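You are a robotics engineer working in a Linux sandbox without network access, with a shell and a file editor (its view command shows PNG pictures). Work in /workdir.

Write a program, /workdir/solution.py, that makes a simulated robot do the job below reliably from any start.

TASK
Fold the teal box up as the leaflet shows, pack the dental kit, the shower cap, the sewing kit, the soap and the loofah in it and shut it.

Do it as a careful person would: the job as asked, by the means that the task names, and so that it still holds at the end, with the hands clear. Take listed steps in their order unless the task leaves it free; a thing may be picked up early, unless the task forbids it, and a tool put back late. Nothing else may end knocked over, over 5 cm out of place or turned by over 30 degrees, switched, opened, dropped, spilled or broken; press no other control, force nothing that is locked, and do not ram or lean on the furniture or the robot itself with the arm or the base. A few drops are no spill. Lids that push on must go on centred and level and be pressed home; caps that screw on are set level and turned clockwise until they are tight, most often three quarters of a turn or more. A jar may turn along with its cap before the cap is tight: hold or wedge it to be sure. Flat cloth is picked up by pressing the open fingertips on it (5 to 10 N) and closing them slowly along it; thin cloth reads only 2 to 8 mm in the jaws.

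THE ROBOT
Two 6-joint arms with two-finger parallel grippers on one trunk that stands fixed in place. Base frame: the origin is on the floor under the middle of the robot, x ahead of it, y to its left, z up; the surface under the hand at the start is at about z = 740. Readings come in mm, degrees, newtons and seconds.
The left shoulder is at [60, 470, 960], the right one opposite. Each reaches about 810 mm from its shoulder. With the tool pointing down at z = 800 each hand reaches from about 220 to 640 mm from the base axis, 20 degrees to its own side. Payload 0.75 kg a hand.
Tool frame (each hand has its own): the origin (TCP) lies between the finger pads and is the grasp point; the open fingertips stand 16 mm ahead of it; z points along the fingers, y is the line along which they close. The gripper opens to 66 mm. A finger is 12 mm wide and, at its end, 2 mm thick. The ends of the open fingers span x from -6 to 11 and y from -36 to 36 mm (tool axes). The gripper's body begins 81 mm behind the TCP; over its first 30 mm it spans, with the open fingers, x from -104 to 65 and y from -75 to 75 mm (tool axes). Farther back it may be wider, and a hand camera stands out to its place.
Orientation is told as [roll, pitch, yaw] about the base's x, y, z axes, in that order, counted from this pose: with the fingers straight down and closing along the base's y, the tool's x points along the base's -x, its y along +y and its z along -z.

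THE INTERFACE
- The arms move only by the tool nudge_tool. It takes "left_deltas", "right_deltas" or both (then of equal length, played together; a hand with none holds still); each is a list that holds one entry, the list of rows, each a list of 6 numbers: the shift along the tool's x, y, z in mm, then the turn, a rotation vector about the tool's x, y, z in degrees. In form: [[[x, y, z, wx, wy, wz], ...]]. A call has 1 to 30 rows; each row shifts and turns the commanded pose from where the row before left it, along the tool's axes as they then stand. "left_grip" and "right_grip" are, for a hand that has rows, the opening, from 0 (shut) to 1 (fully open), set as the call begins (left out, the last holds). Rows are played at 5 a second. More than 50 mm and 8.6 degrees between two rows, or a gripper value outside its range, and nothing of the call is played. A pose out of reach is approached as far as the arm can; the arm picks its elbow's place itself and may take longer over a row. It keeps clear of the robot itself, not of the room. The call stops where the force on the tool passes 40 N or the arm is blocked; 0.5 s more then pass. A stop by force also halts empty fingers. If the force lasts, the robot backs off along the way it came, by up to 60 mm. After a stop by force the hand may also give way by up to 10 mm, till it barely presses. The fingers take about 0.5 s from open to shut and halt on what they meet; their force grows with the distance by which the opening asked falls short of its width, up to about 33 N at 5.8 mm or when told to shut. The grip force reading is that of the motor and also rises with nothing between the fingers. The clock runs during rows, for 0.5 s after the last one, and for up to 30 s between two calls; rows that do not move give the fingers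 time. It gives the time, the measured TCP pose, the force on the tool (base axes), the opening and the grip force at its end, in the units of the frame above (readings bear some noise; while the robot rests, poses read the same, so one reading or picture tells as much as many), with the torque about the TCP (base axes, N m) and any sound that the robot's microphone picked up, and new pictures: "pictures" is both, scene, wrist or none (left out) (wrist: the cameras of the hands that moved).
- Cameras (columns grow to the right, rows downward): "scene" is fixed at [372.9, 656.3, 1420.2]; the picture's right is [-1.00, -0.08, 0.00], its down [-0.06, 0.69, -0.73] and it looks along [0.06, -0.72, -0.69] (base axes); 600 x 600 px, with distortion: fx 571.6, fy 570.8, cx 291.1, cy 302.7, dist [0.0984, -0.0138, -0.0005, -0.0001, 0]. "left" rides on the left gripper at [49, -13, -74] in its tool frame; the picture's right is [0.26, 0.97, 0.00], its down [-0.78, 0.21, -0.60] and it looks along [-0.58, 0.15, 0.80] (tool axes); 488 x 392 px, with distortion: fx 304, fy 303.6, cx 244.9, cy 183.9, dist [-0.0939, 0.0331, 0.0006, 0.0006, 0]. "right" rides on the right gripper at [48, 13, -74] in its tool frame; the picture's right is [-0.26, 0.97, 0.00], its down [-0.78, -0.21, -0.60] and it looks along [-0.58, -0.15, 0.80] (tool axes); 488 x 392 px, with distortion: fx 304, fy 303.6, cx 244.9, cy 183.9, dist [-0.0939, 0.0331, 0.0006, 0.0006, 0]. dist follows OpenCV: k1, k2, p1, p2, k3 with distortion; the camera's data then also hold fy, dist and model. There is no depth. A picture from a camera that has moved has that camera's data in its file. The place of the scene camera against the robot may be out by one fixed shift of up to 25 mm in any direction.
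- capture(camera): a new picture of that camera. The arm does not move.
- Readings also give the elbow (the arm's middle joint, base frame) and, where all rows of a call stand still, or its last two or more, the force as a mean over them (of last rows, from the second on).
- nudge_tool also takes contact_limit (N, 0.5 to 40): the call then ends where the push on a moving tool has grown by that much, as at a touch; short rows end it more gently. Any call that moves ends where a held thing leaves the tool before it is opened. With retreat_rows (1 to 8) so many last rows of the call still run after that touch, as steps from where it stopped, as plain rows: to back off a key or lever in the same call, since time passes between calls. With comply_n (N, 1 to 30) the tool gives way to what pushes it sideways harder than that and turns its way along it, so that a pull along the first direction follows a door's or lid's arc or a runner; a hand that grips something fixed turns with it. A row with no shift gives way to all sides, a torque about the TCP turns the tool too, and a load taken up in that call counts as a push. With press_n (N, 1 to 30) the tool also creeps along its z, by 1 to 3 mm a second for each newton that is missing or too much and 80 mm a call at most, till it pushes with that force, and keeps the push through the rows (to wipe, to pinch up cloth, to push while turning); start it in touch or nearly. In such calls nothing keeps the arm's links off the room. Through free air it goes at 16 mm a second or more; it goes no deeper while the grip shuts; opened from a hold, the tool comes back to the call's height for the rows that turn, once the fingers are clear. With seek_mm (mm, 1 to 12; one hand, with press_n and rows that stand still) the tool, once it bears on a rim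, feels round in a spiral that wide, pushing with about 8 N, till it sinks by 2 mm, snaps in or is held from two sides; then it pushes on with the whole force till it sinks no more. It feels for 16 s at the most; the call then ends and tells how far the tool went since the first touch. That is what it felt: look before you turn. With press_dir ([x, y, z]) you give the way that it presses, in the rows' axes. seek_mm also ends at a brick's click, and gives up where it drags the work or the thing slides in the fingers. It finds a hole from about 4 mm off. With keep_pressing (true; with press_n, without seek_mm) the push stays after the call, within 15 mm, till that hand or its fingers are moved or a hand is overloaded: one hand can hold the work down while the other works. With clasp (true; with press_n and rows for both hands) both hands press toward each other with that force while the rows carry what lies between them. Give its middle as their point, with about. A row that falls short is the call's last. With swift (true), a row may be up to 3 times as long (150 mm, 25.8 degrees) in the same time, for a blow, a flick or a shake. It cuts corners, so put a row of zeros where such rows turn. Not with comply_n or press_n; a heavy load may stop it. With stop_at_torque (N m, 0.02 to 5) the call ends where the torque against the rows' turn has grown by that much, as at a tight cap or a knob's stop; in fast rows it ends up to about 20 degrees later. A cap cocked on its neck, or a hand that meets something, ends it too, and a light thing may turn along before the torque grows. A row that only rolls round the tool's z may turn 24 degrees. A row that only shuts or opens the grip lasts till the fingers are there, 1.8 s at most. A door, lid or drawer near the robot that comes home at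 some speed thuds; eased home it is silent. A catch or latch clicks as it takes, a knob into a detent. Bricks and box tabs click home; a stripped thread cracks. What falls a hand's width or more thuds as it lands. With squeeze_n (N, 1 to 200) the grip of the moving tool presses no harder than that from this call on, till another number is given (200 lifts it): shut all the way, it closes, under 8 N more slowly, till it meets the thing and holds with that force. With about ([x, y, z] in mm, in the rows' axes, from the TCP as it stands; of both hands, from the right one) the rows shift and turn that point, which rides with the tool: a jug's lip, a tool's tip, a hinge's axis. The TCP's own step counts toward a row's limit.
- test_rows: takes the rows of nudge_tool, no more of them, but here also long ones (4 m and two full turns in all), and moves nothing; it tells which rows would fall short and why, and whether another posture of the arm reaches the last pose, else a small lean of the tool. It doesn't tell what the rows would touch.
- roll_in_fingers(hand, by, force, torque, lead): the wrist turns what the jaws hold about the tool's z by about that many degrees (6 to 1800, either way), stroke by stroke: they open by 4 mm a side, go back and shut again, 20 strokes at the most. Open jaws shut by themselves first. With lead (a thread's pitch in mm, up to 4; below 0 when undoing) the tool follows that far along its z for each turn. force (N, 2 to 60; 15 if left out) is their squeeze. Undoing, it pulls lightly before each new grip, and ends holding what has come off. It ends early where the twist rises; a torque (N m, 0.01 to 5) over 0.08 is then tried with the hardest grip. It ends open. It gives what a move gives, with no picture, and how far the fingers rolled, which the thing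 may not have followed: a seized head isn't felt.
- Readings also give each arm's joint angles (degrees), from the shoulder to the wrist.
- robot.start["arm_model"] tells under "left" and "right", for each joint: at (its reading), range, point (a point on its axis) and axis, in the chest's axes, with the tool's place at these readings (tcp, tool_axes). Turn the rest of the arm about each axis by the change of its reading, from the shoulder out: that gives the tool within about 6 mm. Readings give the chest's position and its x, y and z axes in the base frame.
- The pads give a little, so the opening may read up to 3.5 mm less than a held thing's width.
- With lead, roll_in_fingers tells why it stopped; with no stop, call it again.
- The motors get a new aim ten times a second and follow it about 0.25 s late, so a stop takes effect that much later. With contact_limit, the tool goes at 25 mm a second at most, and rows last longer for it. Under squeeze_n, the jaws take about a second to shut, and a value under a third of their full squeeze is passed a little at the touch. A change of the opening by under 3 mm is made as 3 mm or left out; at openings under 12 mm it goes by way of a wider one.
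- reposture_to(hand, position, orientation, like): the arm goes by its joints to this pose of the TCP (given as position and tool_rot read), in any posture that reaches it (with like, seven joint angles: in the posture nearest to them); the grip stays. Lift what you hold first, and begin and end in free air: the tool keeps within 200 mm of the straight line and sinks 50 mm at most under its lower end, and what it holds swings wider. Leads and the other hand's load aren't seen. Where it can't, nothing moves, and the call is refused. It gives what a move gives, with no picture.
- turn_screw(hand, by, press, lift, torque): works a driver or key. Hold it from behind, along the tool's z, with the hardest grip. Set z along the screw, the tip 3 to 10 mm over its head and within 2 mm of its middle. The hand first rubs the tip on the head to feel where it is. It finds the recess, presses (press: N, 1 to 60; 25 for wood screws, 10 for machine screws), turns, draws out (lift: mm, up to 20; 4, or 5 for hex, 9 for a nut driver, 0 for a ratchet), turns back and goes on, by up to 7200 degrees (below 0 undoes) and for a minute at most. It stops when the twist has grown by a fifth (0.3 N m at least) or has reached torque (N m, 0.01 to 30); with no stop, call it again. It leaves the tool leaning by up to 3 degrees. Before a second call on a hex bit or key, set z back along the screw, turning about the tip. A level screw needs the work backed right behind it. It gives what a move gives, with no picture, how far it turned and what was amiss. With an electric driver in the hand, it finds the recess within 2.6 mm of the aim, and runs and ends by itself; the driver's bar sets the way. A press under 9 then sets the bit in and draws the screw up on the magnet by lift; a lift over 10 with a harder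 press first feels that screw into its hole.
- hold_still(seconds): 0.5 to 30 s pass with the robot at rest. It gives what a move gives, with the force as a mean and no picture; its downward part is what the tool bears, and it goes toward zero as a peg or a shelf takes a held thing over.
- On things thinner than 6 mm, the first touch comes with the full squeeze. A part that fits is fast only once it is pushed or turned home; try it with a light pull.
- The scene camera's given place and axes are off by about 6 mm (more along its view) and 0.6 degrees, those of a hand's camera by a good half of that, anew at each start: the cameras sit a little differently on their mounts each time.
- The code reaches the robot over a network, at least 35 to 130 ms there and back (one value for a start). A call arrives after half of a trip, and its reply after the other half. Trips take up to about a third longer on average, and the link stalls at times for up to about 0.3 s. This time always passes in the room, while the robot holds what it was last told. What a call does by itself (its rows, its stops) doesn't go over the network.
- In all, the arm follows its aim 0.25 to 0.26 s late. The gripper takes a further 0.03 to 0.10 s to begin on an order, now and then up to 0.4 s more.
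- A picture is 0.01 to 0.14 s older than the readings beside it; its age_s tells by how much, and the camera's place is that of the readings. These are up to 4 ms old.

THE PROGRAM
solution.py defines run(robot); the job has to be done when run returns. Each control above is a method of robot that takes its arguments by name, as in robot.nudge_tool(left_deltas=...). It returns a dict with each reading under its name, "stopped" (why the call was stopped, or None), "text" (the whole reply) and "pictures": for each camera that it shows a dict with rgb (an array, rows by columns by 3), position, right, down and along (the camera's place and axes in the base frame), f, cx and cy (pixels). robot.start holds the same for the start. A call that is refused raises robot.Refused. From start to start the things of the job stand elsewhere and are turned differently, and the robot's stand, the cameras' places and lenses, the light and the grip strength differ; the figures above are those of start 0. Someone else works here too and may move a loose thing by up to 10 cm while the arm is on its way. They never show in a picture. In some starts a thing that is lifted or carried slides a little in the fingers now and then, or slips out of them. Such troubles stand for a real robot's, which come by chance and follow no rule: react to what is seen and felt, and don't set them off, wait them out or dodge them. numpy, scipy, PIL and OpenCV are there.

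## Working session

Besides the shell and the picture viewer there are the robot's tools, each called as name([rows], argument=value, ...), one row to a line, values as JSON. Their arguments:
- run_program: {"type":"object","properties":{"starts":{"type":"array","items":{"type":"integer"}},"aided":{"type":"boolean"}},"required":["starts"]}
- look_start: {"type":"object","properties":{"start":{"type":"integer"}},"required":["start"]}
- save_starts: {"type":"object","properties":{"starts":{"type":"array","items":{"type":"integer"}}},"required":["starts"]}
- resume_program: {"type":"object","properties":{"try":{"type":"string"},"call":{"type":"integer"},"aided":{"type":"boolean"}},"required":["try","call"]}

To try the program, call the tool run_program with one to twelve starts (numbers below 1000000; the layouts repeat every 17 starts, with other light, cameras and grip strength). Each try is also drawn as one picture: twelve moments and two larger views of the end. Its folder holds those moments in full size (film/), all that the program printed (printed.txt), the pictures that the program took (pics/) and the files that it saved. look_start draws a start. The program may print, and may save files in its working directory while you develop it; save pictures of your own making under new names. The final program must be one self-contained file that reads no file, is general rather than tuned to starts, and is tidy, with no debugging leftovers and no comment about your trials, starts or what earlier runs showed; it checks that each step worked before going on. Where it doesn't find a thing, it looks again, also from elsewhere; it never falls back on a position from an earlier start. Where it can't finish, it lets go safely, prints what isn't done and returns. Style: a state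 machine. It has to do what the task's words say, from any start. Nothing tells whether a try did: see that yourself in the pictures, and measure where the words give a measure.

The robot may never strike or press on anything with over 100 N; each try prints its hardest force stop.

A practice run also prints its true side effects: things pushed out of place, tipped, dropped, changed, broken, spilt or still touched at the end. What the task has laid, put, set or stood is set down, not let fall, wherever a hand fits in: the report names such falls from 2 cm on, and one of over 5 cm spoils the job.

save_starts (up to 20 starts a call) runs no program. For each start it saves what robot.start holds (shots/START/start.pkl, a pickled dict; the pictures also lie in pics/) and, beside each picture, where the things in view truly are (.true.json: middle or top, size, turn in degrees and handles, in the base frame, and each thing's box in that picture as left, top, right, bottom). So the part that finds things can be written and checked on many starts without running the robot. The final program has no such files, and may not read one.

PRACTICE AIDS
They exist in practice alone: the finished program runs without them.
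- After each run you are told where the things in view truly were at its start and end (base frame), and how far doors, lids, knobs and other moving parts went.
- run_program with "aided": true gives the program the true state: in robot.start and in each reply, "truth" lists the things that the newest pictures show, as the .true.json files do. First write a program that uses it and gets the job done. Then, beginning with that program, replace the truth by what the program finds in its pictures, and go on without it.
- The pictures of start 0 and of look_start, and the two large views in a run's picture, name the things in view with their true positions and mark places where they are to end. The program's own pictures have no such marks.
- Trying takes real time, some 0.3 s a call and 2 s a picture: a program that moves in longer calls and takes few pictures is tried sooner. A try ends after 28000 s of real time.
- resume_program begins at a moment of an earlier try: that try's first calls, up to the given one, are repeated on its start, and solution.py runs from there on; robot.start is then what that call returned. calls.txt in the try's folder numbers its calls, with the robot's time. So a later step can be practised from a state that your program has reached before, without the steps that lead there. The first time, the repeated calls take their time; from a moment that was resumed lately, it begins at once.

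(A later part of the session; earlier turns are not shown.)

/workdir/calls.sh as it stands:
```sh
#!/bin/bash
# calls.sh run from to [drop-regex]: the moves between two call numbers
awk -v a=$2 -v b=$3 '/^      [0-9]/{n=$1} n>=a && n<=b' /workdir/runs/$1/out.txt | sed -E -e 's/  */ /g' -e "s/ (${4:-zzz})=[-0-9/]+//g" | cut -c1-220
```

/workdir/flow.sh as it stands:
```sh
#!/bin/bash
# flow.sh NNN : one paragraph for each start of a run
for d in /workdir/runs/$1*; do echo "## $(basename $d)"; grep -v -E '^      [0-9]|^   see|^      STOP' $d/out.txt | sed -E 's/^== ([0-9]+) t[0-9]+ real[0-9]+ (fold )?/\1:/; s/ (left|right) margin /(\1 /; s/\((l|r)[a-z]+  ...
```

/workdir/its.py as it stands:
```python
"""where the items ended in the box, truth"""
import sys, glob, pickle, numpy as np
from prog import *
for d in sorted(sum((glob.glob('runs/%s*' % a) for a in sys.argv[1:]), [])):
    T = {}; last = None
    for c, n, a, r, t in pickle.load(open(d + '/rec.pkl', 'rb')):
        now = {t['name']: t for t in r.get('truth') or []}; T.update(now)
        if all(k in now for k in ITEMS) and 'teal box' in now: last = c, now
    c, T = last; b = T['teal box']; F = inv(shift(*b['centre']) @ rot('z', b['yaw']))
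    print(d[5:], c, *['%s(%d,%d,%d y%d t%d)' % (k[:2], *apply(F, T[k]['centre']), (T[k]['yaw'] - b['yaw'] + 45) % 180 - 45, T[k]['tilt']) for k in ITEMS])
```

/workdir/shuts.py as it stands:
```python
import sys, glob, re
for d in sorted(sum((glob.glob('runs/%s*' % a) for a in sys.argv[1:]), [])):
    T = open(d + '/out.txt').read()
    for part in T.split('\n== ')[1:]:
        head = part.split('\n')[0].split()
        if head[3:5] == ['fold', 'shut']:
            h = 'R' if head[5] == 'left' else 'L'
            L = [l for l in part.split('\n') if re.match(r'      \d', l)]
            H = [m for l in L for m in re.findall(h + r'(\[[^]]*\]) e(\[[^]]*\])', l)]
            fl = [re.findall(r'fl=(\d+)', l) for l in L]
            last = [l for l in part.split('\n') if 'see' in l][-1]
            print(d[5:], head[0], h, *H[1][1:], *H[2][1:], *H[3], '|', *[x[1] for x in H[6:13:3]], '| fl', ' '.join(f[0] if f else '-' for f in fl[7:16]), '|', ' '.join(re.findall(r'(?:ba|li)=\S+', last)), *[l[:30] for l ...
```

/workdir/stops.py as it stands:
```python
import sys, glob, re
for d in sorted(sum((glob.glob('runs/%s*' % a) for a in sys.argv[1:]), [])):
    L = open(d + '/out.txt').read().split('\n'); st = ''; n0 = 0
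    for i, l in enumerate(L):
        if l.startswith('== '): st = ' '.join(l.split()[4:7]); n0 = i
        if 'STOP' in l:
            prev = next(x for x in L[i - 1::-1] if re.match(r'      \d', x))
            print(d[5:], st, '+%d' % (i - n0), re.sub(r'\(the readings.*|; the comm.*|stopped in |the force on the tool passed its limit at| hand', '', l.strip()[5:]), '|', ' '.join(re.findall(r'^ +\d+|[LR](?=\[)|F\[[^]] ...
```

resume_program(try="089_start80", call=529, aided=true)

```text
start 80: the program ran to its end; ended at 1414 s after 269 calls; force stops 1, the hardest at 45 N; side effects: none; picture: runs/090_start80/film.png
truly, at the start (base frame, mm): teal box middle [296.0, 210.0, 741.0], turned 80.0 degrees; dental kit middle [514.0, -6.0, 758.0], turned 133.0 degrees; teal box inside top [294.0, 211.0, 743.0], turned 80.0 degrees; shower cap middle [607.0, 15.0, 758.0], turned 133.0 degrees; sewing kit middle [541.0, 85.0, 756.0], turned 133.0 degrees; soap middle [671.0, 75.0, 757.0], turned 133.0 degrees; loofah middle [606.0, 145.0, 759.0], turned 133.0 degrees; teal box left front ear middle [384.0, 66.0, 741.0], turned to -0.0 degrees (shut 90.0, open 0.0); welcome box leaflet middle [629.0, 454.0, 873.0], turned -48.0 degrees; teal box left side middle [274.0, 85.0, 741.0], turned to 0.0 degrees (shut 90.0, open 0.0); teal box right front ear middle [429.0, 316.0, 741.0], turned to -0.0 degrees (shut 90.0, open 0.0); teal box right side middle [318.0, 336.0, 741.0], turned to 0.0 degrees (shut 90.0, open 0.0); teal box left back ear middle [164.0, 105.0, 741.0], turned to 0.0 degrees (shut 90.0, open 0.0); sundries board middle [581.0, 57.0, 744.0], turned 133.0 degrees; teal box front wall middle [406.0, 191.0, 741.0], turned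 to -0.0 degrees (shut 90.0, open 0.0); teal box wall top middle [435.0, 186.0, 741.0], turned to -0.0 degrees (shut 90.0, open 0.0)
truly, at the end (base frame, mm): teal box middle [426.0, 228.0, 742.0], turned 27.0 degrees; welcome box leaflet middle [629.0, 454.0, 873.0], turned -48.0 degrees; teal box back wall middle [387.0, 306.0, 767.0], turned to 87.7 degrees (shut 90.0, open 0.0); teal box right lid wing middle [509.0, 274.0, 770.0], turned to 96.2 degrees (shut 90.0, open 0.0); teal box lid middle [423.0, 234.0, 790.0], turned to 94.0 degrees (shut 90.0, open 0.0); teal box right side middle [517.0, 273.0, 767.0], turned to 89.8 degrees (shut 90.0, open 0.0); teal box left lid wing middle [340.0, 189.0, 770.0], turned to 97.0 degrees (shut 90.0, open 0.0); teal box left side middle [335.0, 182.0, 767.0], turned to 89.8 degrees (shut 90.0, open 0.0); teal box wall top middle [464.0, 153.0, 792.0], turned to 94.9 degrees (shut 90.0, open 0.0); teal box lid flap middle [460.0, 161.0, 767.0], turned to 85.7 degrees (shut 90.0, open 0.0); teal box inner wall middle [462.0, 157.0, 767.0], turned to 84.3 degrees (shut 90.0, open 0.0); teal box front wall middle [465.0, 150.0, 767.0], turned to 89.5 degrees (shut 90.0, open 0.0)
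truly, parts that move: teal box left front ear turns from 90 (shut) to 0 (open) degrees: -0 at the start, -77.1 to 159.2 on the way, 89.6 at the end; teal box left side turns from 90 (shut) to 0 (open) degrees: 0 at the start, 0 to 160.7 on the way, 89.8 at the end; teal box right front ear turns from 90 (shut) to 0 (open) degrees: -0 at the start, -78.9 to 159.8 on the way, 89.6 at the end; teal box right side turns from 90 (shut) to 0 (open) degrees: 0 at the start, 0 to 161.4 on the way, 89.8 at the end; teal box left back ear turns from 90 (shut) to 0 (open) degrees: 0 at the start, -77.1 to 161.9 on the way, 89.5 at the end; teal box front wall turns from 90 (shut) to 0 (open) degrees: -0 at the start, -0.1 to 90.5 on the way, 89.5 at the end; teal box wall top turns from 90 (shut) to 0 (open) degrees: -0 at the start, -0.2 to 124.8 on the way, 94.9 at the end; teal box back wall turns from 90 (shut) to 0 (open) degrees: -0 at the start, -1.5 to 91.4 on the way, 87.7 at the end
```

```bash
cd /workdir && ./flow.sh 090; ./calls.sh 090_start80 529 575 '[a-zA-Z]+' | grep -v "see.*\(kit\|cap\|soap\|loofah\)"
```

```text
## 090_start80
529:put_board_back 593:pack 615:pack 637:pack 659:pack 665:pack 687:pack 710:pack 718:pack 739:pack 761:inspect 766:shut(l15) 797:finish The box is folded, packed and shut. == end 798 t1414 real454 ['back', 'dental kit', 'flap', 'front', 'inner', 'left', 'lbe', 'lfe', 'lwing', 'loofah', 'right', 'rbe', 'rfe', 'rwing', 'sewing kit', 
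 530 L[54 -109 216] e[-2 1 -1] F[-5 10 -2] g66 R[-19 -419 193] e[-4 -6 -7] F[14 3 -1] g66 432,234,741/28/0
 see 534 board [651.4 -32.5 740. -50.1] ('err', array([-2.6, 1.5]), np.float64(-0.1))
 535 R[45 -450 61] e[-2 4 3] F[-1 0 3] g0 432,234,741/28/0
 537 R[48 -450 36] e[1 3 3] F[-4 0 3] g0 432,234,741/28/0
 538 R[46 -458 3] e[-1 -5 0] F[-10 1 5] g0 432,234,741/28/0
 539 R[46 -459 2] e[-1 -5 -2] F[4 -1 5] g0 432,234,741/28/0
 540 R[44 -457 1] e[-3 -19 -2] F[10 -7 0] g0 432,234,741/28/0
 541 R[50 -358 2] e[3 -29 -2] F[-11 -7 7] g0 432,234,741/28/0
 542 R[46 -346 2] e[-1 -17 -2] F[12 -6 1] g0 432,234,741/28/0
 543 R[43 -331 2] e[-3 15 0] F[15 4 0] g0 432,234,741/28/0
 544 R[43 -334 2] e[-2 11 0] F[8 2 -4] g0 432,234,741/28/0
 545 R[45 -350 59] e[0 -4 -7] F[15 0 -5] g0 432,234,741/28/0
 546 L[69 -71 166] e[1 2 -1] F[0 -1 2] g66 R[-64 -208 191] e[0 3 -9] F[12 3 -2] g66 432,234,741/28/0
 see 550 board [625.3 67.5 740. -73.5] ('err', array([-3.7, 1.5]), np.float64(0.5))
 551 L[23 -114 55] e[0 1 0] F[1 -1 3] g0 R[-25 -323 54] e[-3 3 -3] F[-8 -2 2] g0 432,234,741/28/0
 553 L[22 -113 31] e[-1 2 1] F[-1 2 3] g0 432,234,741/28/0
 554 L[23 -115 1] e[0 0 1] F[-2 2 7] g0 432,234,741/28/0
 555 L[23 -116 1] e[0 -1 1] F[1 -1 14] g0 432,234,741/28/0
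 556 R[-24 -323 33] e[-2 4 0] F[2 1 2] g0 432,234,741/28/0
 557 R[-20 -332 5] e[2 -6 2] F[-10 -3 4] g0 432,234,741/28/0
 558 R[-20 -332 3] e[2 -5 0] F[1 1 2] g0 432,234,741/28/0
 559 L[26 -123 1] e[5 2 1] F[-6 30 11] g0 R[-18 -323 2] e[2 -7 -1] F[-20 -13 7] g0 432,234,741/28/0
 560 L[26 -127 1] e[16 2 1] F[9 5 6] g0 R[-18 -325 2] e[2 -4 -1] F[13 -1 1] g0 432,234,741/28/0
 561 L[-41 -161 1] e[16 -1 1] F[-1 23 5] g0 R[-8 -361 1] e[1 -13 -1] F[-15 -10 11] g0 432,234,741/28/0
 562 L[-48 -159 1] e[9 2 1] F[8 -12 -2] g0 R[-14 -359 1] e[-6 -11 -1] F[14 -5 2] g0 432,234,741/28/0
 563 L[-54 -153 1] e[-3 -3 0] F[4 -16 -1] g0 R[-13 -358 1] e[-1 9 0] F[6 2 4] g0 432,234,741/28/0
 564 L[-54 -153 1] e[-3 -3 0] F[2 -10 -2] g0 432,234,741/28/0
 565 L[-47 -149 63] e[3 1 -3] F[1 0 -5] g0 432,234,741/28/0
 566 R[-14 -358 1] e[-2 9 0] F[8 2 -2] g0 432,234,741/28/0
 567 R[-14 -370 62] e[-2 -2 -4] F[4 1 -4] g0 432,234,741/28/0
 568 L[93 -190 314] e[2 2 1] F[4 -7 0] g66 432,234,741/28/0
 569 R[-98 -119 139] e[-1 1 -4] F[6 2 -4] g66 432,234,741/28/0
 see 572 board [595.5 52.4 740. -49.8] ('err', array([-2.5, 1.4]), np.float64(0.2))
 574 L[187 -177 56] e[-2 1 -2] F[-1 2 2] g0 R[-80 -234 57] e[2 -1 1] F[-14 -3 2] g0 432,234,741/28/0
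 575 L[189 -178 34] e[1 0 1] F[-6 8 3] g0 432,234,741/28/0
```

```bash
cd /workdir && ./calls.sh 090_start80 576 592 '[a-zA-Z]+' | grep -v "see.*\(kit\|cap\|soap\|loofah\)"; python3 its.py 089 090 2>&1 | cut -c1-200 | tail -12; python3 stops.py 089 2>&1 | cut -c1-260 | tail -30
```

```text
 576 L[189 -176 6] e[1 2 2] F[-4 5 4] g0 432,234,741/28/0
 577 L[189 -176 3] e[1 2 0] F[-7 8 7] g0 432,234,741/28/0
 578 R[-83 -235 31] e[0 -2 0] F[-2 -1 2] g0 432,234,741/28/0
 579 R[-85 -231 1] e[-3 2 0] F[-5 -1 2] g0 432,234,741/28/0
 580 R[-84 -231 1] e[-2 2 -1] F[-3 -1 6] g0 432,234,741/28/0
 581 L[179 -176 3] e[1 4 0] F[12 -4 -1] g0 R[-67 -234 3] e[4 -3 2] F[-7 -3 4] g0 432,234,741/28/0
 582 L[175 -173 3] e[0 4 0] F[16 -8 0] g0 R[-69 -233 3] e[3 -3 2] F[14 2 0] g0 432,234,741/28/0
 583 L[162 -156 4] e[1 4 1] F[15 -7 0] g0 R[-78 -228 3] e[6 -3 2] F[13 0 1] g0 426,233,741/27/0
 584 L[160 -155 5] e[-2 5 1] F[13 -4 1] g0 R[-82 -225 1] e[2 0 0] F[16 3 -2] g0 424,233,741/27/0
 585 L[167 -149 4] e[-2 4 -1] F[1 -3 -1] g0 R[-90 -226 1] e[1 1 0] F[15 5 0] g0 424,233,741/27/0
 586 L[167 -149 5] e[-2 4 0] F[-2 3 -1] g0 424,233,741/27/0
 587 L[169 -149 65] e[0 3 -4] F[7 -7 -5] g0 424,233,741/27/0
 588 R[-90 -227 1] e[0 0 0] F[12 4 -2] g0 424,233,741/27/0
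 589 R[-90 -230 62] e[1 -3 -4] F[2 0 -5] g0 424,233,741/27/0
 590 L[155 -83 140] e[1 0 -3] F[3 -3 -4] g66 R[-98 -194 170] e[-1 -1 -5] F[13 4 -1] g66 424,233,741/27/0
 see 593 board [576.6 59. 740. -46.3] ('err', array([-4.4, 2. ]), np.float64(-0.3))
== 593 t1094 real111 pack
089_start70 690 de(0,61,11 y1 t0) sh(46,13,11 y0 t0) se(-32,13,10 y0 t0) so(44,-40,11 y0 t0) lo(-33,-43,12 y0 t0)
089_start71 677 de(-1,64,11 y1 t0) sh(43,8,11 y0 t0) se(-32,-42,10 y1 t0) so(-37,7,11 y1 t0) lo(45,-44,12 y1 t0)
089_start73 756 de(0,64,11 y0 t0) sh(39,12,11 y-1 t0) se(-34,-33,10 y0 t0) so(44,-31,11 y0 t0) lo(-41,11,12 y-1 t0)
089_start74 682 de(-6,60,11 y0 t0) sh(42,-24,11 y0 t0) se(34,20,10 y0 t0) so(-39,14,11 y0 t0) lo(-43,-35,12 y90 t0)
089_start76 744 de(2,62,12 y0 t0) sh(-41,-34,12 y-1 t0) se(-29,11,10 y0 t0) so(39,8,11 y-1 t0) lo(48,-31,13 y-1 t0)
089_start77 796 de(0,57,11 y0 t0) sh(43,-36,11 y90 t0) se(-30,14,10 y0 t0) so(38,16,11 y-1 t0) lo(-34,-38,12 y0 t0)
089_start78 757 de(5,61,11 y0 t0) sh(44,-37,11 y89 t0) se(43,11,10 y0 t0) so(-38,-34,11 y89 t0) lo(-34,-31,31 y90 t0)
089_start80 608 de(-1,61,12 y0 t0) sh(74,-300,17 y85 t0) se(-36,3,10 y0 t0) so(161,-307,16 y85 t0) lo(170,-212,18 y85 t0)
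090_start80 796 de(-2,59,11 y2 t0) sh(-38,6,11 y-1 t0) se(31,-44,10 y0 t0) so(35,4,11 y0 t0) lo(-43,-43,12 y0 t0)
089_start70 fold right left +18 row 3 (left):  44 N  | 47 L F[3 9 17] R F[-9 -3 22]
089_start71 fold right left +18 row 3 (left):  40 N  | 44 L F[5 10 16] R F[-1 0 24]
089_start73 fold right left +18 row 3 (left):  40 N  | 48 L F[5 11 16] R F[-5 -1 15]
089_start73 fold right left +11 row 3 (left):  40 N  | 75 L F[5 14 21] R F[-7 -1 22]
089_start73 fold inner left +15 row 3 (left): the held thing left the tool | 335 L F[5 7 8] R F[-8 2 20]
089_start74 fold right left +19 row 3 (left):  41 N  | 47 L F[2 10 19] R F[-7 0 25]
089_start74 fold inner left +16 row 1 (left): the held thing left the tool | 282 L F[6 5 8] R F[-5 2 18]
089_start76 fold right left +18 row 3 (left):  40 N  | 46 L F[3 7 13] R F[6 5 16]
089_start76 fold left right +18 row 3 (right):  40 N  | 92 R F[18 9 11] L F[1 -3 28]
089_start76 fold inner left +15 row 3 (left): the held thing left the tool | 288 L F[1 5 8] R F[-5 -1 20]
089_start77 fold right left +19 row 3 (left):  40 N  | 48 L F[2 8 15] R F[0 0 25]
089_start77 fold inner left +15 row 3 (left): the held thing left the tool | 298 L F[2 5 7] R F[-7 1 22]
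089_start78 fold right left +11 row 3 (left):  47 N  | 71 L F[3 8 18] R F[2 1 23]
089_start78 fold right left +14 row 10 (left):  40 N  | 73 R F[4 3 23]
089_start80 fold right left +18 row 3 (left):  45 N  | 63 L F[2 -1 13] R F[-4 1 27]
089_start80 fold inner left +15 row 3 (left): the held thing left the tool | 326 L F[8 6 8] R F[-7 3 22]
```

```bash
cd /workdir && echo '{"troubles": 10, "folds": 5, "real": 3600}' > cfg.json; cp -r src src_091
```

```text
(no output)
```

run_program(starts=[79,81,82,84,87,93,94,97], aided=true)

```text
start 79: the program ran to its end; ended at 1198 s after 665 calls; force stops 1, the hardest at 50 N; side effects: none; picture: runs/091_start79/film.png
truly, at the start (base frame, mm): teal box middle [308.0, 230.0, 741.0], turned 29.0 degrees; dental kit middle [623.0, -179.0, 758.0], turned -139.0 degrees; teal box inside top [308.0, 232.0, 743.0], turned 29.0 degrees; shower cap middle [607.0, -85.0, 758.0], turned -139.0 degrees; sewing kit middle [534.0, -148.0, 756.0], turned -139.0 degrees; soap middle [549.0, -19.0, 757.0], turned -139.0 degrees; loofah middle [476.0, -81.0, 759.0], turned -139.0 degrees; teal box front wall middle [363.0, 132.0, 741.0], turned to -0.0 degrees (shut 90.0, open 0.0); teal box wall top middle [376.0, 107.0, 741.0], turned to -0.0 degrees (shut 90.0, open 0.0); teal box right front ear middle [474.0, 193.0, 741.0], turned to -0.0 degrees (shut 90.0, open 0.0); teal box inner wall middle [390.0, 82.0, 741.0], turned to -0.0 degrees (shut 90.0, open 0.0); teal box right side middle [420.0, 292.0, 741.0], turned to 0.0 degrees (shut 90.0, open 0.0); teal box left front ear middle [251.0, 71.0, 741.0], turned to -0.0 degrees (shut 90.0, open 0.0); teal box left side middle [197.0, 169.0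, 741.0], turned to 0.0 degrees (shut 90.0, open 0.0); teal box back wall middle [254.0, 329.0, 741.0], turned to -0.0 degrees (shut 90.0, open 0.0); teal box right back ear middle [366.0, 389.0, 741.0], turned to 0.0 degrees (shut 90.0, open 0.0)
truly, at the end (base frame, mm): teal box middle [320.0, 89.0, 742.0], turned -129.0 degrees; teal box inside top [322.0, 88.0, 743.0], turned -129.0 degrees; welcome box leaflet middle [665.0, 389.0, 873.0], turned -52.0 degrees; teal box left side middle [384.0, 168.0, 767.0], turned to 89.8 degrees (shut 90.0, open 0.0); teal box left lid wing middle [384.0, 160.0, 769.0], turned to 93.7 degrees (shut 90.0, open 0.0); teal box wall top middle [255.0, 141.0, 792.0], turned to 94.9 degrees (shut 90.0, open 0.0); teal box front wall middle [253.0, 143.0, 767.0], turned to 89.5 degrees (shut 90.0, open 0.0); teal box inner wall middle [258.0, 139.0, 767.0], turned to 84.2 degrees (shut 90.0, open 0.0); teal box lid flap middle [262.0, 136.0, 765.0], turned to 85.1 degrees (shut 90.0, open 0.0); teal box lid middle [326.0, 84.0, 789.0], turned to 94.6 degrees (shut 90.0, open 0.0)
truly, parts that move: teal box front wall turns from 90 (shut) to 0 (open) degrees: -0 at the start, -0 to 90.5 on the way, 89.5 at the end; teal box wall top turns from 90 (shut) to 0 (open) degrees: -0 at the start, -0 to 128.6 on the way, 94.9 at the end; teal box right front ear turns from 90 (shut) to 0 (open) degrees: -0 at the start, -78.9 to 158.7 on the way, 89.6 at the end; teal box inner wall turns from 90 (shut) to 0 (open) degrees: -0 at the start, -0 to 108.3 on the way, 84.2 at the end; teal box right side turns from 90 (shut) to 0 (open) degrees: 0 at the start, 0 to 161.3 on the way, 89.8 at the end; teal box left front ear turns from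 90 (shut) to 0 (open) degrees: -0 at the start, -78.9 to 158.6 on the way, 89.6 at the end; teal box left side turns from 90 (shut) to 0 (open) degrees: 0 at the start, 0 to 161.2 on the way, 89.8 at the end; teal box back wall turns from 90 (shut) to 0 (open) degrees: -0 at the start, -0.2 to 91.5 on the way, 87.7 at the end

start 81: the program ran to its end; ended at 1159 s after 679 calls; force stops 0; side effects: none; picture: runs/091_start81/film.png
truly, at the start (base frame, mm): teal box middle [307.0, 138.0, 741.0], turned 56.0 degrees; dental kit middle [643.0, 69.0, 758.0], turned -32.0 degrees; shower cap middle [559.0, 25.0, 758.0], turned -32.0 degrees; sewing kit middle [640.0, -26.0, 756.0], turned -32.0 degrees; soap middle [512.0, -49.0, 757.0], turned -32.0 degrees; loofah middle [594.0, -100.0, 759.0], turned -32.0 degrees; teal box left front ear middle [329.0, -30.0, 741.0], turned to -0.0 degrees (shut 90.0, open 0.0); teal box right side middle [379.0, 243.0, 741.0], turned to 0.0 degrees (shut 90.0, open 0.0); teal box left side middle [236.0, 33.0, 741.0], turned to 0.0 degrees (shut 90.0, open 0.0); teal box wall top middle [424.0, 59.0, 741.0], turned to -0.0 degrees (shut 90.0, open 0.0); teal box inner wall middle [448.0, 43.0, 741.0], turned to -0.0 degrees (shut 90.0, open 0.0); teal box front wall middle [400.0, 75.0, 741.0], turned to -0.0 degrees (shut 90.0, open 0.0); teal box right front ear middle [472.0, 180.0, 741.0], turned to -0.0 degrees (shut 90.0, open 0.0); teal box right back ear middle [286.0, 306.0, 741.0], turned to 0.0 degrees (shut 90.0, open 0.0); welcome box leaflet middle [544.0, 447.0, 873.0], turned -48.0 degrees; teal box back wall middle [214.0, 201.0, 741.0], turned to -0.0 degrees (shut 90.0, open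 0.0)
truly, at the end (base frame, mm): welcome box leaflet middle [544.0, 447.0, 873.0], turned -48.0 degrees
truly, parts that move: teal box left front ear turns from 90 (shut) to 0 (open) degrees: -0 at the start, -78.6 to 156.4 on the way, 89.6 at the end; teal box right side turns from 90 (shut) to 0 (open) degrees: 0 at the start, 0 to 161.3 on the way, 89.8 at the end; teal box left side turns from 90 (shut) to 0 (open) degrees: 0 at the start, 0 to 161.1 on the way, 89.8 at the end; teal box wall top turns from 90 (shut) to 0 (open) degrees: -0 at the start, -0.2 to 134.9 on the way, 95 at the end; teal box inner wall turns from 90 (shut) to 0 (open) degrees: -0 at the start, -0 to 100.7 on the way, 84.2 at the end; teal box front wall turns from 90 (shut) to 0 (open) degrees: -0 at the start, -1.7 to 90.6 on the way, 89.5 at the end; teal box right front ear turns from 90 (shut) to 0 (open) degrees: -0 at the start, -78.9 to 158.5 on the way, 89.6 at the end; teal box right back ear turns from 90 (shut) to 0 (open) degrees: 0 at the start, -78.9 to 163.8 on the way, 90.6 at the end

start 82: the program ran to its end; ended at 1277 s after 744 calls; force stops 4, the hardest at 42 N; side effects: none; picture: runs/091_start82/film.png
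truly, at the start (base frame, mm): teal box middle [302.0, 229.0, 741.0], turned 54.0 degrees; dental kit middle [576.0, 74.0, 758.0], turned -19.0 degrees; teal box inside top [300.0, 230.0, 743.0], turned 54.0 degrees; shower cap middle [504.0, 12.0, 758.0], turned -19.0 degrees; sewing kit middle [595.0, -19.0, 756.0], turned -19.0 degrees; soap middle [475.0, -71.0, 757.0], turned -19.0 degrees; loofah middle [566.0, -102.0, 759.0], turned -19.0 degrees; teal box right front ear middle [467.0, 266.0, 741.0], turned to -0.0 degrees (shut 90.0, open 0.0); teal box right side middle [376.0, 332.0, 741.0], turned to 0.0 degrees (shut 90.0, open 0.0); welcome box leaflet middle [624.0, 440.0, 873.0], turned -29.0 degrees; teal box front wall middle [393.0, 163.0, 741.0], turned to -0.0 degrees (shut 90.0, open 0.0); teal box wall top middle [416.0, 146.0, 741.0], turned to -0.0 degrees (shut 90.0, open 0.0); teal box right back ear middle [286.0, 397.0, 741.0], turned to 0.0 degrees (shut 90.0, open 0.0); sundries board middle [546.0, -13.0, 744.0], turned -19.0 degrees; teal box inner wall middle [439.0, 130.0, 741.0], turned to -0.0 degrees (shut 90.0, open 0.0); teal box left front ear middle [319.0, 60.0, 741.0], turned to -0.0 degrees (shut 90.0, open 0.0)
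truly, at the end (base frame, mm): welcome box leaflet middle [624.0, 440.0, 873.0], turned -29.0 degrees; teal box back wall middle [354.0, 157.0, 767.0], turned to 87.6 degrees (shut 90.0, open 0.0)
truly, parts that move: teal box right front ear turns from 90 (shut) to 0 (open) degrees: -0 at the start, -78.7 to 161.6 on the way, 89.6 at the end; teal box right side turns from 90 (shut) to 0 (open) degrees: 0 at the start, 0 to 161.3 on the way, 89.8 at the end; teal box front wall turns from 90 (shut) to 0 (open) degrees: -0 at the start, -0 to 90.5 on the way, 89.5 at the end; teal box wall top turns from 90 (shut) to 0 (open) degrees: -0 at the start, -0.2 to 129.5 on the way, 95 at the end; teal box right back ear turns from 90 (shut) to 0 (open) degrees: 0 at the start, -78.6 to 156.1 on the way, 87.1 at the end; teal box inner wall turns from 90 (shut) to 0 (open) degrees: -0 at the start, -0 to 109 on the way, 84.1 at the end; teal box left front ear turns from 90 (shut) to 0 (open) degrees: -0 at the start, -78.9 to 158.9 on the way, 89.6 at the end; teal box back wall turns from 90 (shut) to 0 (open) degrees: -0 at the start, -1.6 to 91.3 on the way, 87.6 at the end

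start 84: the program ran to its end; ended at 1201 s after 682 calls; force stops 1, the hardest at 43 N; side effects: none; picture: runs/091_start84/film.png
truly, at the start (base frame, mm): teal box middle [304.0, 206.0, 741.0], turned 80.0 degrees; dental kit middle [636.0, -20.0, 758.0], turned -68.0 degrees; teal box inside top [303.0, 206.0, 743.0], turned 80.0 degrees; shower cap middle [542.0, -7.0, 758.0], turned -68.0 degrees; sewing kit middle [579.0, -96.0, 756.0], turned -68.0 degrees; soap middle [461.0, -41.0, 757.0], turned -68.0 degrees; loofah middle [497.0, -130.0, 759.0], turned -68.0 degrees; teal box front wall middle [415.0, 186.0, 741.0], turned to -0.0 degrees (shut 90.0, open 0.0); teal box wall top middle [443.0, 181.0, 741.0], turned to -0.0 degrees (shut 90.0, open 0.0); teal box inner wall middle [471.0, 176.0, 741.0], turned to -0.0 degrees (shut 90.0, open 0.0); teal box left front ear middle [393.0, 61.0, 741.0], turned to -0.0 degrees (shut 90.0, open 0.0); teal box left side middle [282.0, 81.0, 741.0], turned to 0.0 degrees (shut 90.0, open 0.0); teal box right front ear middle [437.0, 311.0, 741.0], turned to -0.0 degrees (shut 90.0, open 0.0); teal box right side middle [327.0, 331.0, 741.0], turned to 0.0 degrees (shut 90.0, open 0.0); teal box back wall middle [194.0, 226.0, 741.0], turned to -0.0 degrees (shut 90.0, open 0.0); teal box right back ear middle [217.0, 350.0, 741.0], turned to 0.0 degrees (shut 90.0, open 0.0)
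truly, at the end (base frame, mm): welcome box leaflet middle [448.0, 534.0, 873.0], turned -41.0 degrees; teal box back wall middle [396.0, 173.0, 767.0], turned to 87.6 degrees (shut 90.0, open 0.0); teal box left lid wing middle [269.0, 173.0, 771.0], turned to 95.5 degrees (shut 90.0, open 0.0); teal box left side middle [262.0, 174.0, 767.0], turned to 89.8 degrees (shut 90.0, open 0.0); teal box lid middle [343.0, 112.0, 791.0], turned to 93.4 degrees (shut 90.0, open 0.0)
truly, parts that move: teal box front wall turns from 90 (shut) to 0 (open) degrees: -0 at the start, -0 to 90.5 on the way, 89.5 at the end; teal box wall top turns from 90 (shut) to 0 (open) degrees: -0 at the start, -0 to 128.9 on the way, 94.9 at the end; teal box inner wall turns from 90 (shut) to 0 (open) degrees: -0 at the start, -0 to 108.8 on the way, 84.2 at the end; teal box left front ear turns from 90 (shut) to 0 (open) degrees: -0 at the start, -78.9 to 163.2 on the way, 89.6 at the end; teal box left side turns from 90 (shut) to 0 (open) degrees: 0 at the start, 0 to 161.3 on the way, 89.8 at the end; teal box right front ear turns from 90 (shut) to 0 (open) degrees: -0 at the start, -78.9 to 159.9 on the way, 89.6 at the end; teal box right side turns from 90 (shut) to 0 (open) degrees: 0 at the start, 0 to 161.5 on the way, 89.8 at the end; teal box back wall turns from 90 (shut) to 0 (open) degrees: -0 at the start, -0.8 to 91.4 on the way, 87.6 at the end

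start 87: the program ran to its end; ended at 1272 s after 730 calls; force stops 2, the hardest at 41 N; side effects: none; picture: runs/091_start87/film.png
truly, at the start (base frame, mm): teal box middle [274.0, 194.0, 741.0], turned 43.0 degrees; dental kit middle [569.0, 12.0, 758.0], turned -25.0 degrees; teal box inside top [273.0, 196.0, 743.0], turned 43.0 degrees; shower cap middle [490.0, -42.0, 758.0], turned -25.0 degrees; sewing kit middle [577.0, -82.0, 756.0], turned -25.0 degrees; soap middle [453.0, -122.0, 757.0], turned -25.0 degrees; loofah middle [540.0, -162.0, 759.0], turned -25.0 degrees; teal box left front ear middle [257.0, 26.0, 741.0], turned to -0.0 degrees (shut 90.0, open 0.0); teal box inner wall middle [389.0, 70.0, 741.0], turned to -0.0 degrees (shut 90.0, open 0.0); teal box wall top middle [370.0, 91.0, 741.0], turned to -0.0 degrees (shut 90.0, open 0.0); sundries board middle [530.0, -71.0, 744.0], turned -25.0 degrees; teal box front wall middle [350.0, 112.0, 741.0], turned to -0.0 degrees (shut 90.0, open 0.0); teal box right side middle [368.0, 281.0, 741.0], turned to 0.0 degrees (shut 90.0, open 0.0); teal box right front ear middle [444.0, 198.0, 741.0], turned to -0.0 degrees (shut 90.0, open 0.0); teal box left side middle [181.0, 108.0, 741.0], turned to 0.0 degrees (shut 90.0, open 0.0); teal box right back ear middle [292.0, 363.0, 741.0], turned to 0.0 degrees (shut 90.0, open 0.0)
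truly, at the end (base frame, mm): welcome box leaflet middle [548.0, 446.0, 873.0], turned -55.0 degrees; teal box back wall middle [354.0, 118.0, 767.0], turned to 87.7 degrees (shut 90.0, open 0.0)
truly, parts that move: teal box left front ear turns from 90 (shut) to 0 (open) degrees: -0 at the start, -40.4 to 160.8 on the way, 89.6 at the end; teal box inner wall turns from 90 (shut) to 0 (open) degrees: -0 at the start, -0 to 103 on the way, 87.2 at the end; teal box wall top turns from 90 (shut) to 0 (open) degrees: -0 at the start, -0.1 to 133.9 on the way, 92 at the end; teal box front wall turns from 90 (shut) to 0 (open) degrees: -0 at the start, -2.6 to 90.8 on the way, 89.5 at the end; teal box right side turns from 90 (shut) to 0 (open) degrees: 0 at the start, 0 to 160.4 on the way, 90.9 at the end; teal box right front ear turns from 90 (shut) to 0 (open) degrees: -0 at the start, -75.6 to 158.6 on the way, 89.6 at the end; teal box left side turns from 90 (shut) to 0 (open) degrees: 0 at the start, 0 to 160.8 on the way, 91.3 at the end; teal box right back ear turns from 90 (shut) to 0 (open) degrees: 0 at the start, -75.6 to 162.4 on the way, 89.5 at the end

start 93: the program ran to its end; ended at 1079 s after 604 calls; force stops 1, the hardest at 40 N; side effects: none; picture: runs/091_start93/film.png
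truly, at the start (base frame, mm): teal box middle [287.0, 174.0, 741.0], turned 38.0 degrees; dental kit middle [604.0, -9.0, 758.0], turned -54.0 degrees; teal box inside top [286.0, 175.0, 743.0], turned 38.0 degrees; shower cap middle [510.0, -18.0, 758.0], turned -54.0 degrees; sewing kit middle [566.0, -96.0, 756.0], turned -54.0 degrees; soap middle [438.0, -70.0, 757.0], turned -54.0 degrees; loofah middle [495.0, -148.0, 759.0], turned -54.0 degrees; teal box front wall middle [356.0, 85.0, 741.0], turned to -0.0 degrees (shut 90.0, open 0.0); teal box wall top middle [374.0, 63.0, 741.0], turned to -0.0 degrees (shut 90.0, open 0.0); teal box inner wall middle [391.0, 40.0, 741.0], turned to -0.0 degrees (shut 90.0, open 0.0); teal box right front ear middle [456.0, 164.0, 741.0], turned to -0.0 degrees (shut 90.0, open 0.0); teal box left front ear middle [256.0, 7.0, 741.0], turned to -0.0 degrees (shut 90.0, open 0.0); teal box right side middle [387.0, 252.0, 741.0], turned to 0.0 degrees (shut 90.0, open 0.0); teal box left side middle [187.0, 95.0, 741.0], turned to 0.0 degrees (shut 90.0, open 0.0); teal box back wall middle [217.0, 262.0, 741.0], turned to -0.0 degrees (shut 90.0, open 0.0); teal box right back ear middle [317.0, 340.0, 741.0], turned to 0.0 degrees (shut 90.0, open 0.0)
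truly, at the end (base frame, mm): teal box middle [320.0, 59.0, 741.0], turned -52.0 degrees; dental kit middle [664.0, -40.0, 758.0], turned -83.0 degrees; teal box inside top [321.0, 60.0, 743.0], turned -52.0 degrees; shower cap middle [300.0, 94.0, 753.0], turned 38.0 degrees; sewing kit middle [318.0, 8.0, 751.0], turned -52.0 degrees; soap middle [360.0, 37.0, 752.0], turned -51.0 degrees; loofah middle [266.0, 58.0, 754.0], turned 128.0 degrees; teal box right lid wing middle [528.0, 102.0, 832.0], turned to 98.0 degrees (shut 90.0, open 0.0); teal box lid middle [476.0, 181.0, 814.0], turned to -0.7 degrees (shut 90.0, open 0.0); teal box right back ear middle [431.0, 53.0, 767.0], turned to 89.9 degrees (shut 90.0, open 0.0); teal box left lid wing middle [411.0, 251.0, 832.0], turned to 97.6 degrees (shut 90.0, open 0.0); teal box lid flap middle [529.0, 223.0, 879.0], turned to 60.5 degrees (shut 90.0, open 0.0); teal box back wall middle [405.0, 126.0, 756.0], turned to 33.3 degrees (shut 90.0, open 0.0); teal box left back ear middle [341.0, 168.0, 767.0], turned to 88.5 degrees (shut 90.0, open 0.0); teal box wall top middle [254.0, 8.0, 792.0], turned to 94.1 degrees (shut 90.0, open 0.0); teal box right side middle [383.0, -21.0, 767.0], turned to 90.0 degrees (shut 90.0, open 0.0)
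truly, parts that move: teal box front wall turns from 90 (shut) to 0 (open) degrees: -0 at the start, -0.5 to 90.5 on the way, 89.5 at the end; teal box wall top turns from 90 (shut) to 0 (open) degrees: -0 at the start, -0.2 to 129.7 on the way, 94.1 at the end; teal box inner wall turns from 90 (shut) to 0 (open) degrees: -0 at the start, -0 to 109.3 on the way, 85.1 at the end; teal box right front ear turns from 90 (shut) to 0 (open) degrees: -0 at the start, -73.7 to 159.2 on the way, 89.6 at the end; teal box left front ear turns from 90 (shut) to 0 (open) degrees: -0 at the start, -77.4 to 157.1 on the way, 89.6 at the end; teal box right side turns from 90 (shut) to 0 (open) degrees: 0 at the start, 0 to 160.1 on the way, 90 at the end; teal box left side turns from 90 (shut) to 0 (open) degrees: 0 at the start, 0 to 160.7 on the way, 90.3 at the end; teal box back wall turns from 90 (shut) to 0 (open) degrees: -0 at the start, -1 to 89.9 on the way, 33.3 at the end

start 94: the program ran to its end; ended at 1518 s after 869 calls; force stops 3, the hardest at 44 N; side effects: none; picture: runs/091_start94/film.png
truly, at the start (base frame, mm): teal box middle [312.0, 274.0, 741.0], turned 55.0 degrees; dental kit middle [627.0, 40.0, 758.0], turned -68.0 degrees; teal box inside top [311.0, 275.0, 743.0], turned 55.0 degrees; shower cap middle [533.0, 54.0, 758.0], turned -68.0 degrees; sewing kit middle [569.0, -35.0, 756.0], turned -68.0 degrees; soap middle [451.0, 21.0, 757.0], turned -68.0 degrees; loofah middle [487.0, -68.0, 759.0], turned -68.0 degrees; teal box front wall middle [404.0, 209.0, 741.0], turned to -0.0 degrees (shut 90.0, open 0.0); teal box wall top middle [427.0, 192.0, 741.0], turned to -0.0 degrees (shut 90.0, open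 0.0); teal box inner wall middle [451.0, 176.0, 741.0], turned to -0.0 degrees (shut 90.0, open 0.0); teal box right front ear middle [478.0, 312.0, 741.0], turned to -0.0 degrees (shut 90.0, open 0.0); teal box right side middle [386.0, 378.0, 741.0], turned to 0.0 degrees (shut 90.0, open 0.0); teal box left front ear middle [330.0, 106.0, 741.0], turned to -0.0 degrees (shut 90.0, open 0.0); teal box left side middle [239.0, 171.0, 741.0], turned to 0.0 degrees (shut 90.0, open 0.0); teal box back wall middle [221.0, 339.0, 741.0], turned to -0.0 degrees (shut 90.0, open 0.0); welcome box leaflet middle [617.0, 402.0, 873.0], turned -38.0 degrees
truly, at the end (base frame, mm): teal box middle [401.0, 198.0, 741.0], turned 29.0 degrees; dental kit middle [369.0, 249.0, 753.0], turned 29.0 degrees; teal box inside top [400.0, 200.0, 743.0], turned 29.0 degrees; shower cap middle [358.0, 188.0, 753.0], turned 120.0 degrees; sewing kit middle [436.0, 227.0, 751.0], turned 31.0 degrees; soap middle [456.0, 184.0, 752.0], turned 30.0 degrees; loofah middle [396.0, 147.0, 754.0], turned 30.0 degrees; teal box wall top middle [441.0, 125.0, 793.0], turned to 90.5 degrees (shut 90.0, open 0.0); teal box front wall middle [443.0, 122.0, 767.0], turned to 89.4 degrees (shut 90.0, open 0.0); teal box inner wall middle [440.0, 129.0, 767.0], turned to 88.7 degrees (shut 90.0, open 0.0); teal box left side middle [312.0, 149.0, 767.0], turned to 89.7 degrees (shut 90.0, open 0.0); sundries board middle [546.0, -3.0, 744.0], turned -63.0 degrees; teal box right side middle [490.0, 247.0, 767.0], turned to 89.5 degrees (shut 90.0, open 0.0); teal box right back ear middle [425.0, 307.0, 767.0], turned to 89.5 degrees (shut 90.0, open 0.0); teal box left back ear middle [297.0,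 236.0, 767.0], turned to 89.1 degrees (shut 90.0, open 0.0); teal box back wall middle [348.0, 296.0, 749.0], turned to 16.2 degrees (shut 90.0, open 0.0)
truly, parts that move: teal box front wall turns from 90 (shut) to 0 (open) degrees: -0 at the start, -2.9 to 90.6 on the way, 89.4 at the end; teal box wall top turns from 90 (shut) to 0 (open) degrees: -0 at the start, -0.3 to 131.3 on the way, 90.5 at the end; teal box inner wall turns from 90 (shut) to 0 (open) degrees: -0 at the start, -0 to 104.7 on the way, 88.7 at the end; teal box right front ear turns from 90 (shut) to 0 (open) degrees: -0 at the start, -28.4 to 160.4 on the way, 89.6 at the end; teal box right side turns from 90 (shut) to 0 (open) degrees: 0 at the start, 0 to 147.6 on the way, 89.5 at the end; teal box left front ear turns from 90 (shut) to 0 (open) degrees: -0 at the start, -76.1 to 159 on the way, 89.6 at the end; teal box left side turns from 90 (shut) to 0 (open) degrees: 0 at the start, 0 to 160.3 on the way, 89.7 at the end; teal box back wall turns from 90 (shut) to 0 (open) degrees: -0 at the start, -1 to 91.4 on the way, 16.2 at the end

start 97: the program ran to its end; ended at 1209 s after 675 calls; force stops 1, the hardest at 40 N; side effects: none; picture: runs/091_start97/film.png
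truly, at the start (base frame, mm): teal box middle [296.0, 210.0, 741.0], turned 80.0 degrees; dental kit middle [514.0, -6.0, 758.0], turned 133.0 degrees; teal box inside top [294.0, 211.0, 743.0], turned 80.0 degrees; shower cap middle [607.0, 14.0, 758.0], turned 133.0 degrees; sewing kit middle [541.0, 85.0, 756.0], turned 133.0 degrees; soap middle [671.0, 75.0, 757.0], turned 133.0 degrees; loofah middle [606.0, 145.0, 759.0], turned 133.0 degrees; teal box left side middle [274.0, 85.0, 741.0], turned to 0.0 degrees (shut 90.0, open 0.0); teal box left front ear middle [385.0, 66.0, 741.0], turned to -0.0 degrees (shut 90.0, open 0.0); teal box left back ear middle [164.0, 105.0, 741.0], turned to 0.0 degrees (shut 90.0, open 0.0); teal box right side middle [318.0, 336.0, 741.0], turned to 0.0 degrees (shut 90.0, open 0.0); teal box right front ear middle [429.0, 316.0, 741.0], turned to -0.0 degrees (shut 90.0, open 0.0); teal box front wall middle [407.0, 191.0, 741.0], turned to -0.0 degrees (shut 90.0, open 0.0); teal box right back ear middle [208.0, 355.0, 741.0], turned to 0.0 degrees (shut 90.0, open 0.0); teal box wall top middle [435.0, 186.0, 741.0], turned to -0.0 degrees (shut 90.0, open 0.0); teal box inner wall middle [463.0, 181.0, 741.0], turned to -0.0 degrees (shut 90.0, open 0.0)
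truly, at the end (base frame, mm): teal box middle [312.0, 153.0, 741.0], turned -105.0 degrees; dental kit middle [379.0, 141.0, 753.0], turned -105.0 degrees; teal box inside top [314.0, 152.0, 743.0], turned -105.0 degrees; shower cap middle [264.0, 122.0, 753.0], turned 76.0 degrees; sewing kit middle [332.0, 190.0, 751.0], turned -104.0 degrees; soap middle [681.0, 74.0, 757.0], turned 126.0 degrees; loofah middle [313.0, 111.0, 754.0], turned 73.0 degrees; teal box lid flap middle [572.0, 85.0, 876.0], turned to 57.7 degrees (shut 90.0, open 0.0); teal box left lid wing middle [521.0, 196.0, 831.0], turned to 97.8 degrees (shut 90.0, open 0.0); teal box lid middle [505.0, 103.0, 812.0], turned to -0.9 degrees (shut 90.0, open 0.0); teal box right lid wing middle [474.0, 13.0, 831.0], turned to 97.5 degrees (shut 90.0, open 0.0); sundries board middle [590.0, 67.0, 744.0], turned 126.0 degrees; teal box left back ear middle [412.0, 202.0, 767.0], turned to 87.8 degrees (shut 90.0, open 0.0); teal box back wall middle [417.0, 126.0, 755.0], turned to 32.8 degrees (shut 90.0, open 0.0); welcome box leaflet middle [629.0, 454.0, 873.0], turned -48.0 degrees; teal box right back ear middle [375.0, 61.0, 767.0], turned to 90.3 degrees (shut 90.0, open 0.0)
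truly, parts that move: teal box left side turns from 90 (shut) to 0 (open) degrees: 0 at the start, 0 to 161.1 on the way, 90 at the end; teal box left front ear turns from 90 (shut) to 0 (open) degrees: -0 at the start, -74.7 to 157.2 on the way, 89.6 at the end; teal box left back ear turns from 90 (shut) to 0 (open) degrees: 0 at the start, -78.8 to 160 on the way, 87.8 at the end; teal box right side turns from 90 (shut) to 0 (open) degrees: 0 at the start, 0 to 161.2 on the way, 90.1 at the end; teal box right front ear turns from 90 (shut) to 0 (open) degrees: -0 at the start, -78.3 to 160.9 on the way, 89.6 at the end; teal box front wall turns from 90 (shut) to 0 (open) degrees: -0 at the start, -1.2 to 90.5 on the way, 89.4 at the end; teal box right back ear turns from 90 (shut) to 0 (open) degrees: 0 at the start, -78.2 to 163.9 on the way, 90.3 at the end; teal box wall top turns from 90 (shut) to 0 (open) degrees: -0 at the start, -0.3 to 123.9 on the way, 90.6 at the end
```

```bash
cd /workdir && sed -i "s/| cut -c1-160/| sed -E 's\/^(== end [^[]*).*\/\\\\1\/' | cut -c1-160/" flow.sh; ./flow.sh 091; python3 shuts.py 091 | cut -c1-250;  python3 its.py 091 2>&1 | cut -c1-200 | tail -12
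```

```text
## 091_start79
0:survey 25:right(l28) 59:mv 71:left(r28) 104:rfe(l28) 129:lfe(l24) 153:mv 166:rbe(l27) 191:lbe(l17) 218:front(l28) 253:inner(l27) 290:tabs(l28) 306:mv 318:back(l28) 346:lwing(l14) 379:mv 393:rwing(l28) 428:rwing(l28) 462:flap(r26) 491:set_out 505:pack 527:pack 549:pack 570:pack 592:pack 592:set_out 607:pack 629:inspect 633:shut(r17) 663:finish The box is folded, packed and shut. == end 665 t1198 real1753  
## 091_start81
0:survey 27:right(l27) 58:mv 58:make_room 83:mv 95:left(r28) 127:rfe(l24) 151:lfe(r14) 177:lbe(r17) 203:mv 215:rbe(l28) 242:front(r28) 277:inner(r28) 310:tabs(l28) 326:mv 338:back(r28) 366:mv 378:rwing(l28) 410:lwing(r28) 443:flap(l28) 473:set_out 486:pack 506:pack 527:pack 550:put_board_back 576:pack 599:pack 621:pack 643:inspect 647:shut(l17) 677:finish The box is folded, packed and shut. == end 679 t1159 real1732  
## 091_start82
0:survey 25:right(l28) 60:mv 60:make_room 84:mv 96:left(r27) 128:rfe(l17) 155:lfe(l20) 183:rbe(l17) 209:mv 221:lbe(r28) 246:front(l28) 281:inner(l28) 319:tabs(l28) 334:mv 346:back(l27) 374:mv 388:rwing(r27) 421:lwing(l28) 455:flap(r28) 484:set_out 498:put_board_back 543:pack 566:pack 589:pack 614:pack 637:pack 637:dislodge 651:pack 651:dislodge 665:pack 685:pack 707:inspect 711:shut(l15) 743:finish The box is folded, packed and shut. == end 744 t1277 real1837  
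## 091_start84
0:survey 26:right(l28) 61:mv 75:left(r28) 109:rfe(l19) 135:lfe(l12) 162:mv 174:rbe(l28) 199:lbe(l18) 225:mv 237:front(l28) 272:inner(l28) 307:tabs(l28) 322:mv 336:back(r28) 364:mv 377:rwing(l28) 409:lwing(r28) 441:mv 454:flap(r28) 483:set_out 497:pack 518:pack 539:pack 564:pack 588:pack 611:pack 633:mv 647:inspect 651:shut(l15) 681:finish The box is folded, packed and shut. == end 682 t1201 real1750  
## 091_start87
0:survey 23:right(l28) 59:mv 59:make_room 85:mv 97:left(r28) 129:rfe(l28) 154:mv 166:lfe(r28) 191:rbe(l28) 215:mv 227:lbe(r28) 251:mv 263:front(r18) 296:inner(r25) 336:inner(r28) 379:tabs(l28) 395:back(r28) 423:mv 435:rwing(l28) 466:lwing(r22) 497:flap(l28) 528:set_out 540:put_board_back 564:pack 583:pack 604:pack 627:pack 649:pack 671:pack 695:inspect 699:shut(l17) 729:finish The box is folded, packed and shut. == end 730 t1272 real1885  
## 091_start93
0:survey 26:right(l28) 62:mv 74:left(r25) 106:rfe(l15) 131:mv 131:make_room 151:mv 163:lfe(r28) 188:rbe(l28) 213:lbe(l28) 238:mv 250:front(r28) 283:inner(r28) 321:tabs(l28) 336:back(r28) 364:mv 377:rwing(l28) 408:lwing(r26) 439:flap(l28) 470:set_out 483:put_board_back 505:pack 528:pack 550:pack 573:pack 596:pack 596:dislodge 596:fetch_board Trouble: the dental kit is out of reach GAVE UP == end 604 t1079 real1626  
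## 091_start94
0:survey 26:right(l13) 61:right(l15) 91:mv 91:make_room 112:mv 125:left(r25) 156:rfe(l28) 181:lfe(l19) 209:mv 222:rbe(l28) 247:lbe(l28) 275:mv 287:front(l28) 323:inner(l28) 357:tabs(l28) 373:mv 386:back(r28) 414:mv 426:rwing(l28) 458:lwing(r19) 491:flap(l17) 521:set_out 533:put_board_back 575:pack 597:pack 617:pack 638:pack 662:pack 683:pack 703:pack 724:mv 738:inspect 742:mv 754:mv 754:make_room Trouble: the fingers stand on something 767:review 776:mv 776:make_room Trouble: the fingers stand on something 789:review 798:mv 798:make_room Trouble: the fingers stand on something 811:review 821:mv 821:make_room Trouble: the fingers stand on something 834:review 843:mv 843:make_room Trouble: the fingers stand on something 856:review 865:mv Trouble: moving the box for shut keeps failing GAVE UP == end 869 t1518 real2065  
## 091_start97
0:survey 25:mv 39:right(l13) Trouble: out of reach 51:review 56:right(l19) 91:mv 91:make_room 116:mv 128:left(r19) 162:rfe(l27) 189:lfe(l28) 215:rbe(l28) 240:mv 253:lbe(r28) 277:front(l28) 311:inner(l28) 349:tabs(l28) 364:mv 376:back(l28) 404:mv 416:rwing(r26) 448:lwing(l28) 480:flap(r28) 509:set_out 521:pack 543:pack 549:pack 570:pack 570:set_out 582:pack 605:pack 626:pack 647:put_board_back 666:pack 666:dislodge 666:fetch_board Trouble: the soap is out of reach GAVE UP == end 675 t1209 real1851  
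091_start79 633 L [1 -2 0] [-1 1 0] [-47 -77 55] [-2 1 -3] | [1 2 -3] [1 2 -4] [1 2 -4] | fl 67 87 113 115 115 118 101 101 101 | ba=83/88 li=97/95
091_start81 647 R [0 1 2] [-1 0 0] [47 -77 58] [1 2 -1] | [2 -2 -1] [2 -2 -1] [2 -2 -1] | fl 70 83 108 109 109 109 92 91 91 | ba=87/88 li=92/94
091_start82 711 R [-2 0 1] [3 0 0] [50 -77 56] [5 2 -2] | [2 -5 -2] [2 -5 -2] [2 -5 -2] | fl 66 82 110 111 110 110 99 99 99 | ba=83/88 li=95/94
091_start84 651 R [0 -1 0] [0 0 1] [46 -78 56] [1 0 -2] | [1 -1 -2] [1 -1 -2] [1 -1 -2] | fl 69 84 106 108 108 108 98 99 98 | ba=86/88 li=93/93
091_start87 699 R [-2 -1 1] [4 0 2] [53 -79 60] [7 -1 2] | [-1 -9 2] [-1 -10 2] [-1 -10 2] | fl 69 83 107 107 107 106 92 91 91 | ba=83/88 li=97/94
091_start79 662 de(0,64,11 y2 t0) sh(38,8,11 y-1 t0) se(-32,9,10 y0 t0) so(-33,-37,11 y0 t0) lo(43,-43,12 y0 t0)
091_start81 676 de(0,64,11 y0 t0) sh(46,-37,11 y90 t0) se(41,12,10 y0 t0) so(-42,-39,11 y1 t0) lo(-34,13,12 y-5 t0)
091_start82 742 de(1,62,11 y1 t0) sh(41,8,11 y0 t0) se(38,-34,10 y1 t0) so(-39,-39,11 y0 t0) lo(-34,15,12 y0 t0)
091_start84 680 de(-2,68,11 y0 t0) sh(-41,10,11 y-1 t0) se(36,20,10 y0 t0) so(39,-40,11 y-1 t0) lo(-32,-42,12 y0 t0)
091_start87 728 de(0,64,12 y-1 t0) sh(43,11,12 y0 t0) se(-33,10,10 y0 t0) so(-42,-41,11 y2 t0) lo(37,-41,13 y0 t0)
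091_start93 604 de(289,210,17 y-31 t0) sh(-39,5,12 y90 t0) se(38,-32,10 y0 t0) so(41,17,11 y1 t0) lo(-32,-43,13 y0 t0)
091_start94 869 de(-3,60,12 y0 t0) sh(-42,12,12 y91 t0) se(44,8,10 y2 t0) so(41,-38,11 y1 t0) lo(-29,-42,13 y1 t0)
091_start97 675 de(-5,67,12 y0 t0) sh(42,-38,12 y1 t0) se(-40,9,10 y1 t0) so(-19,376,16 y51 t0) lo(40,11,13 y-2 t0)
```

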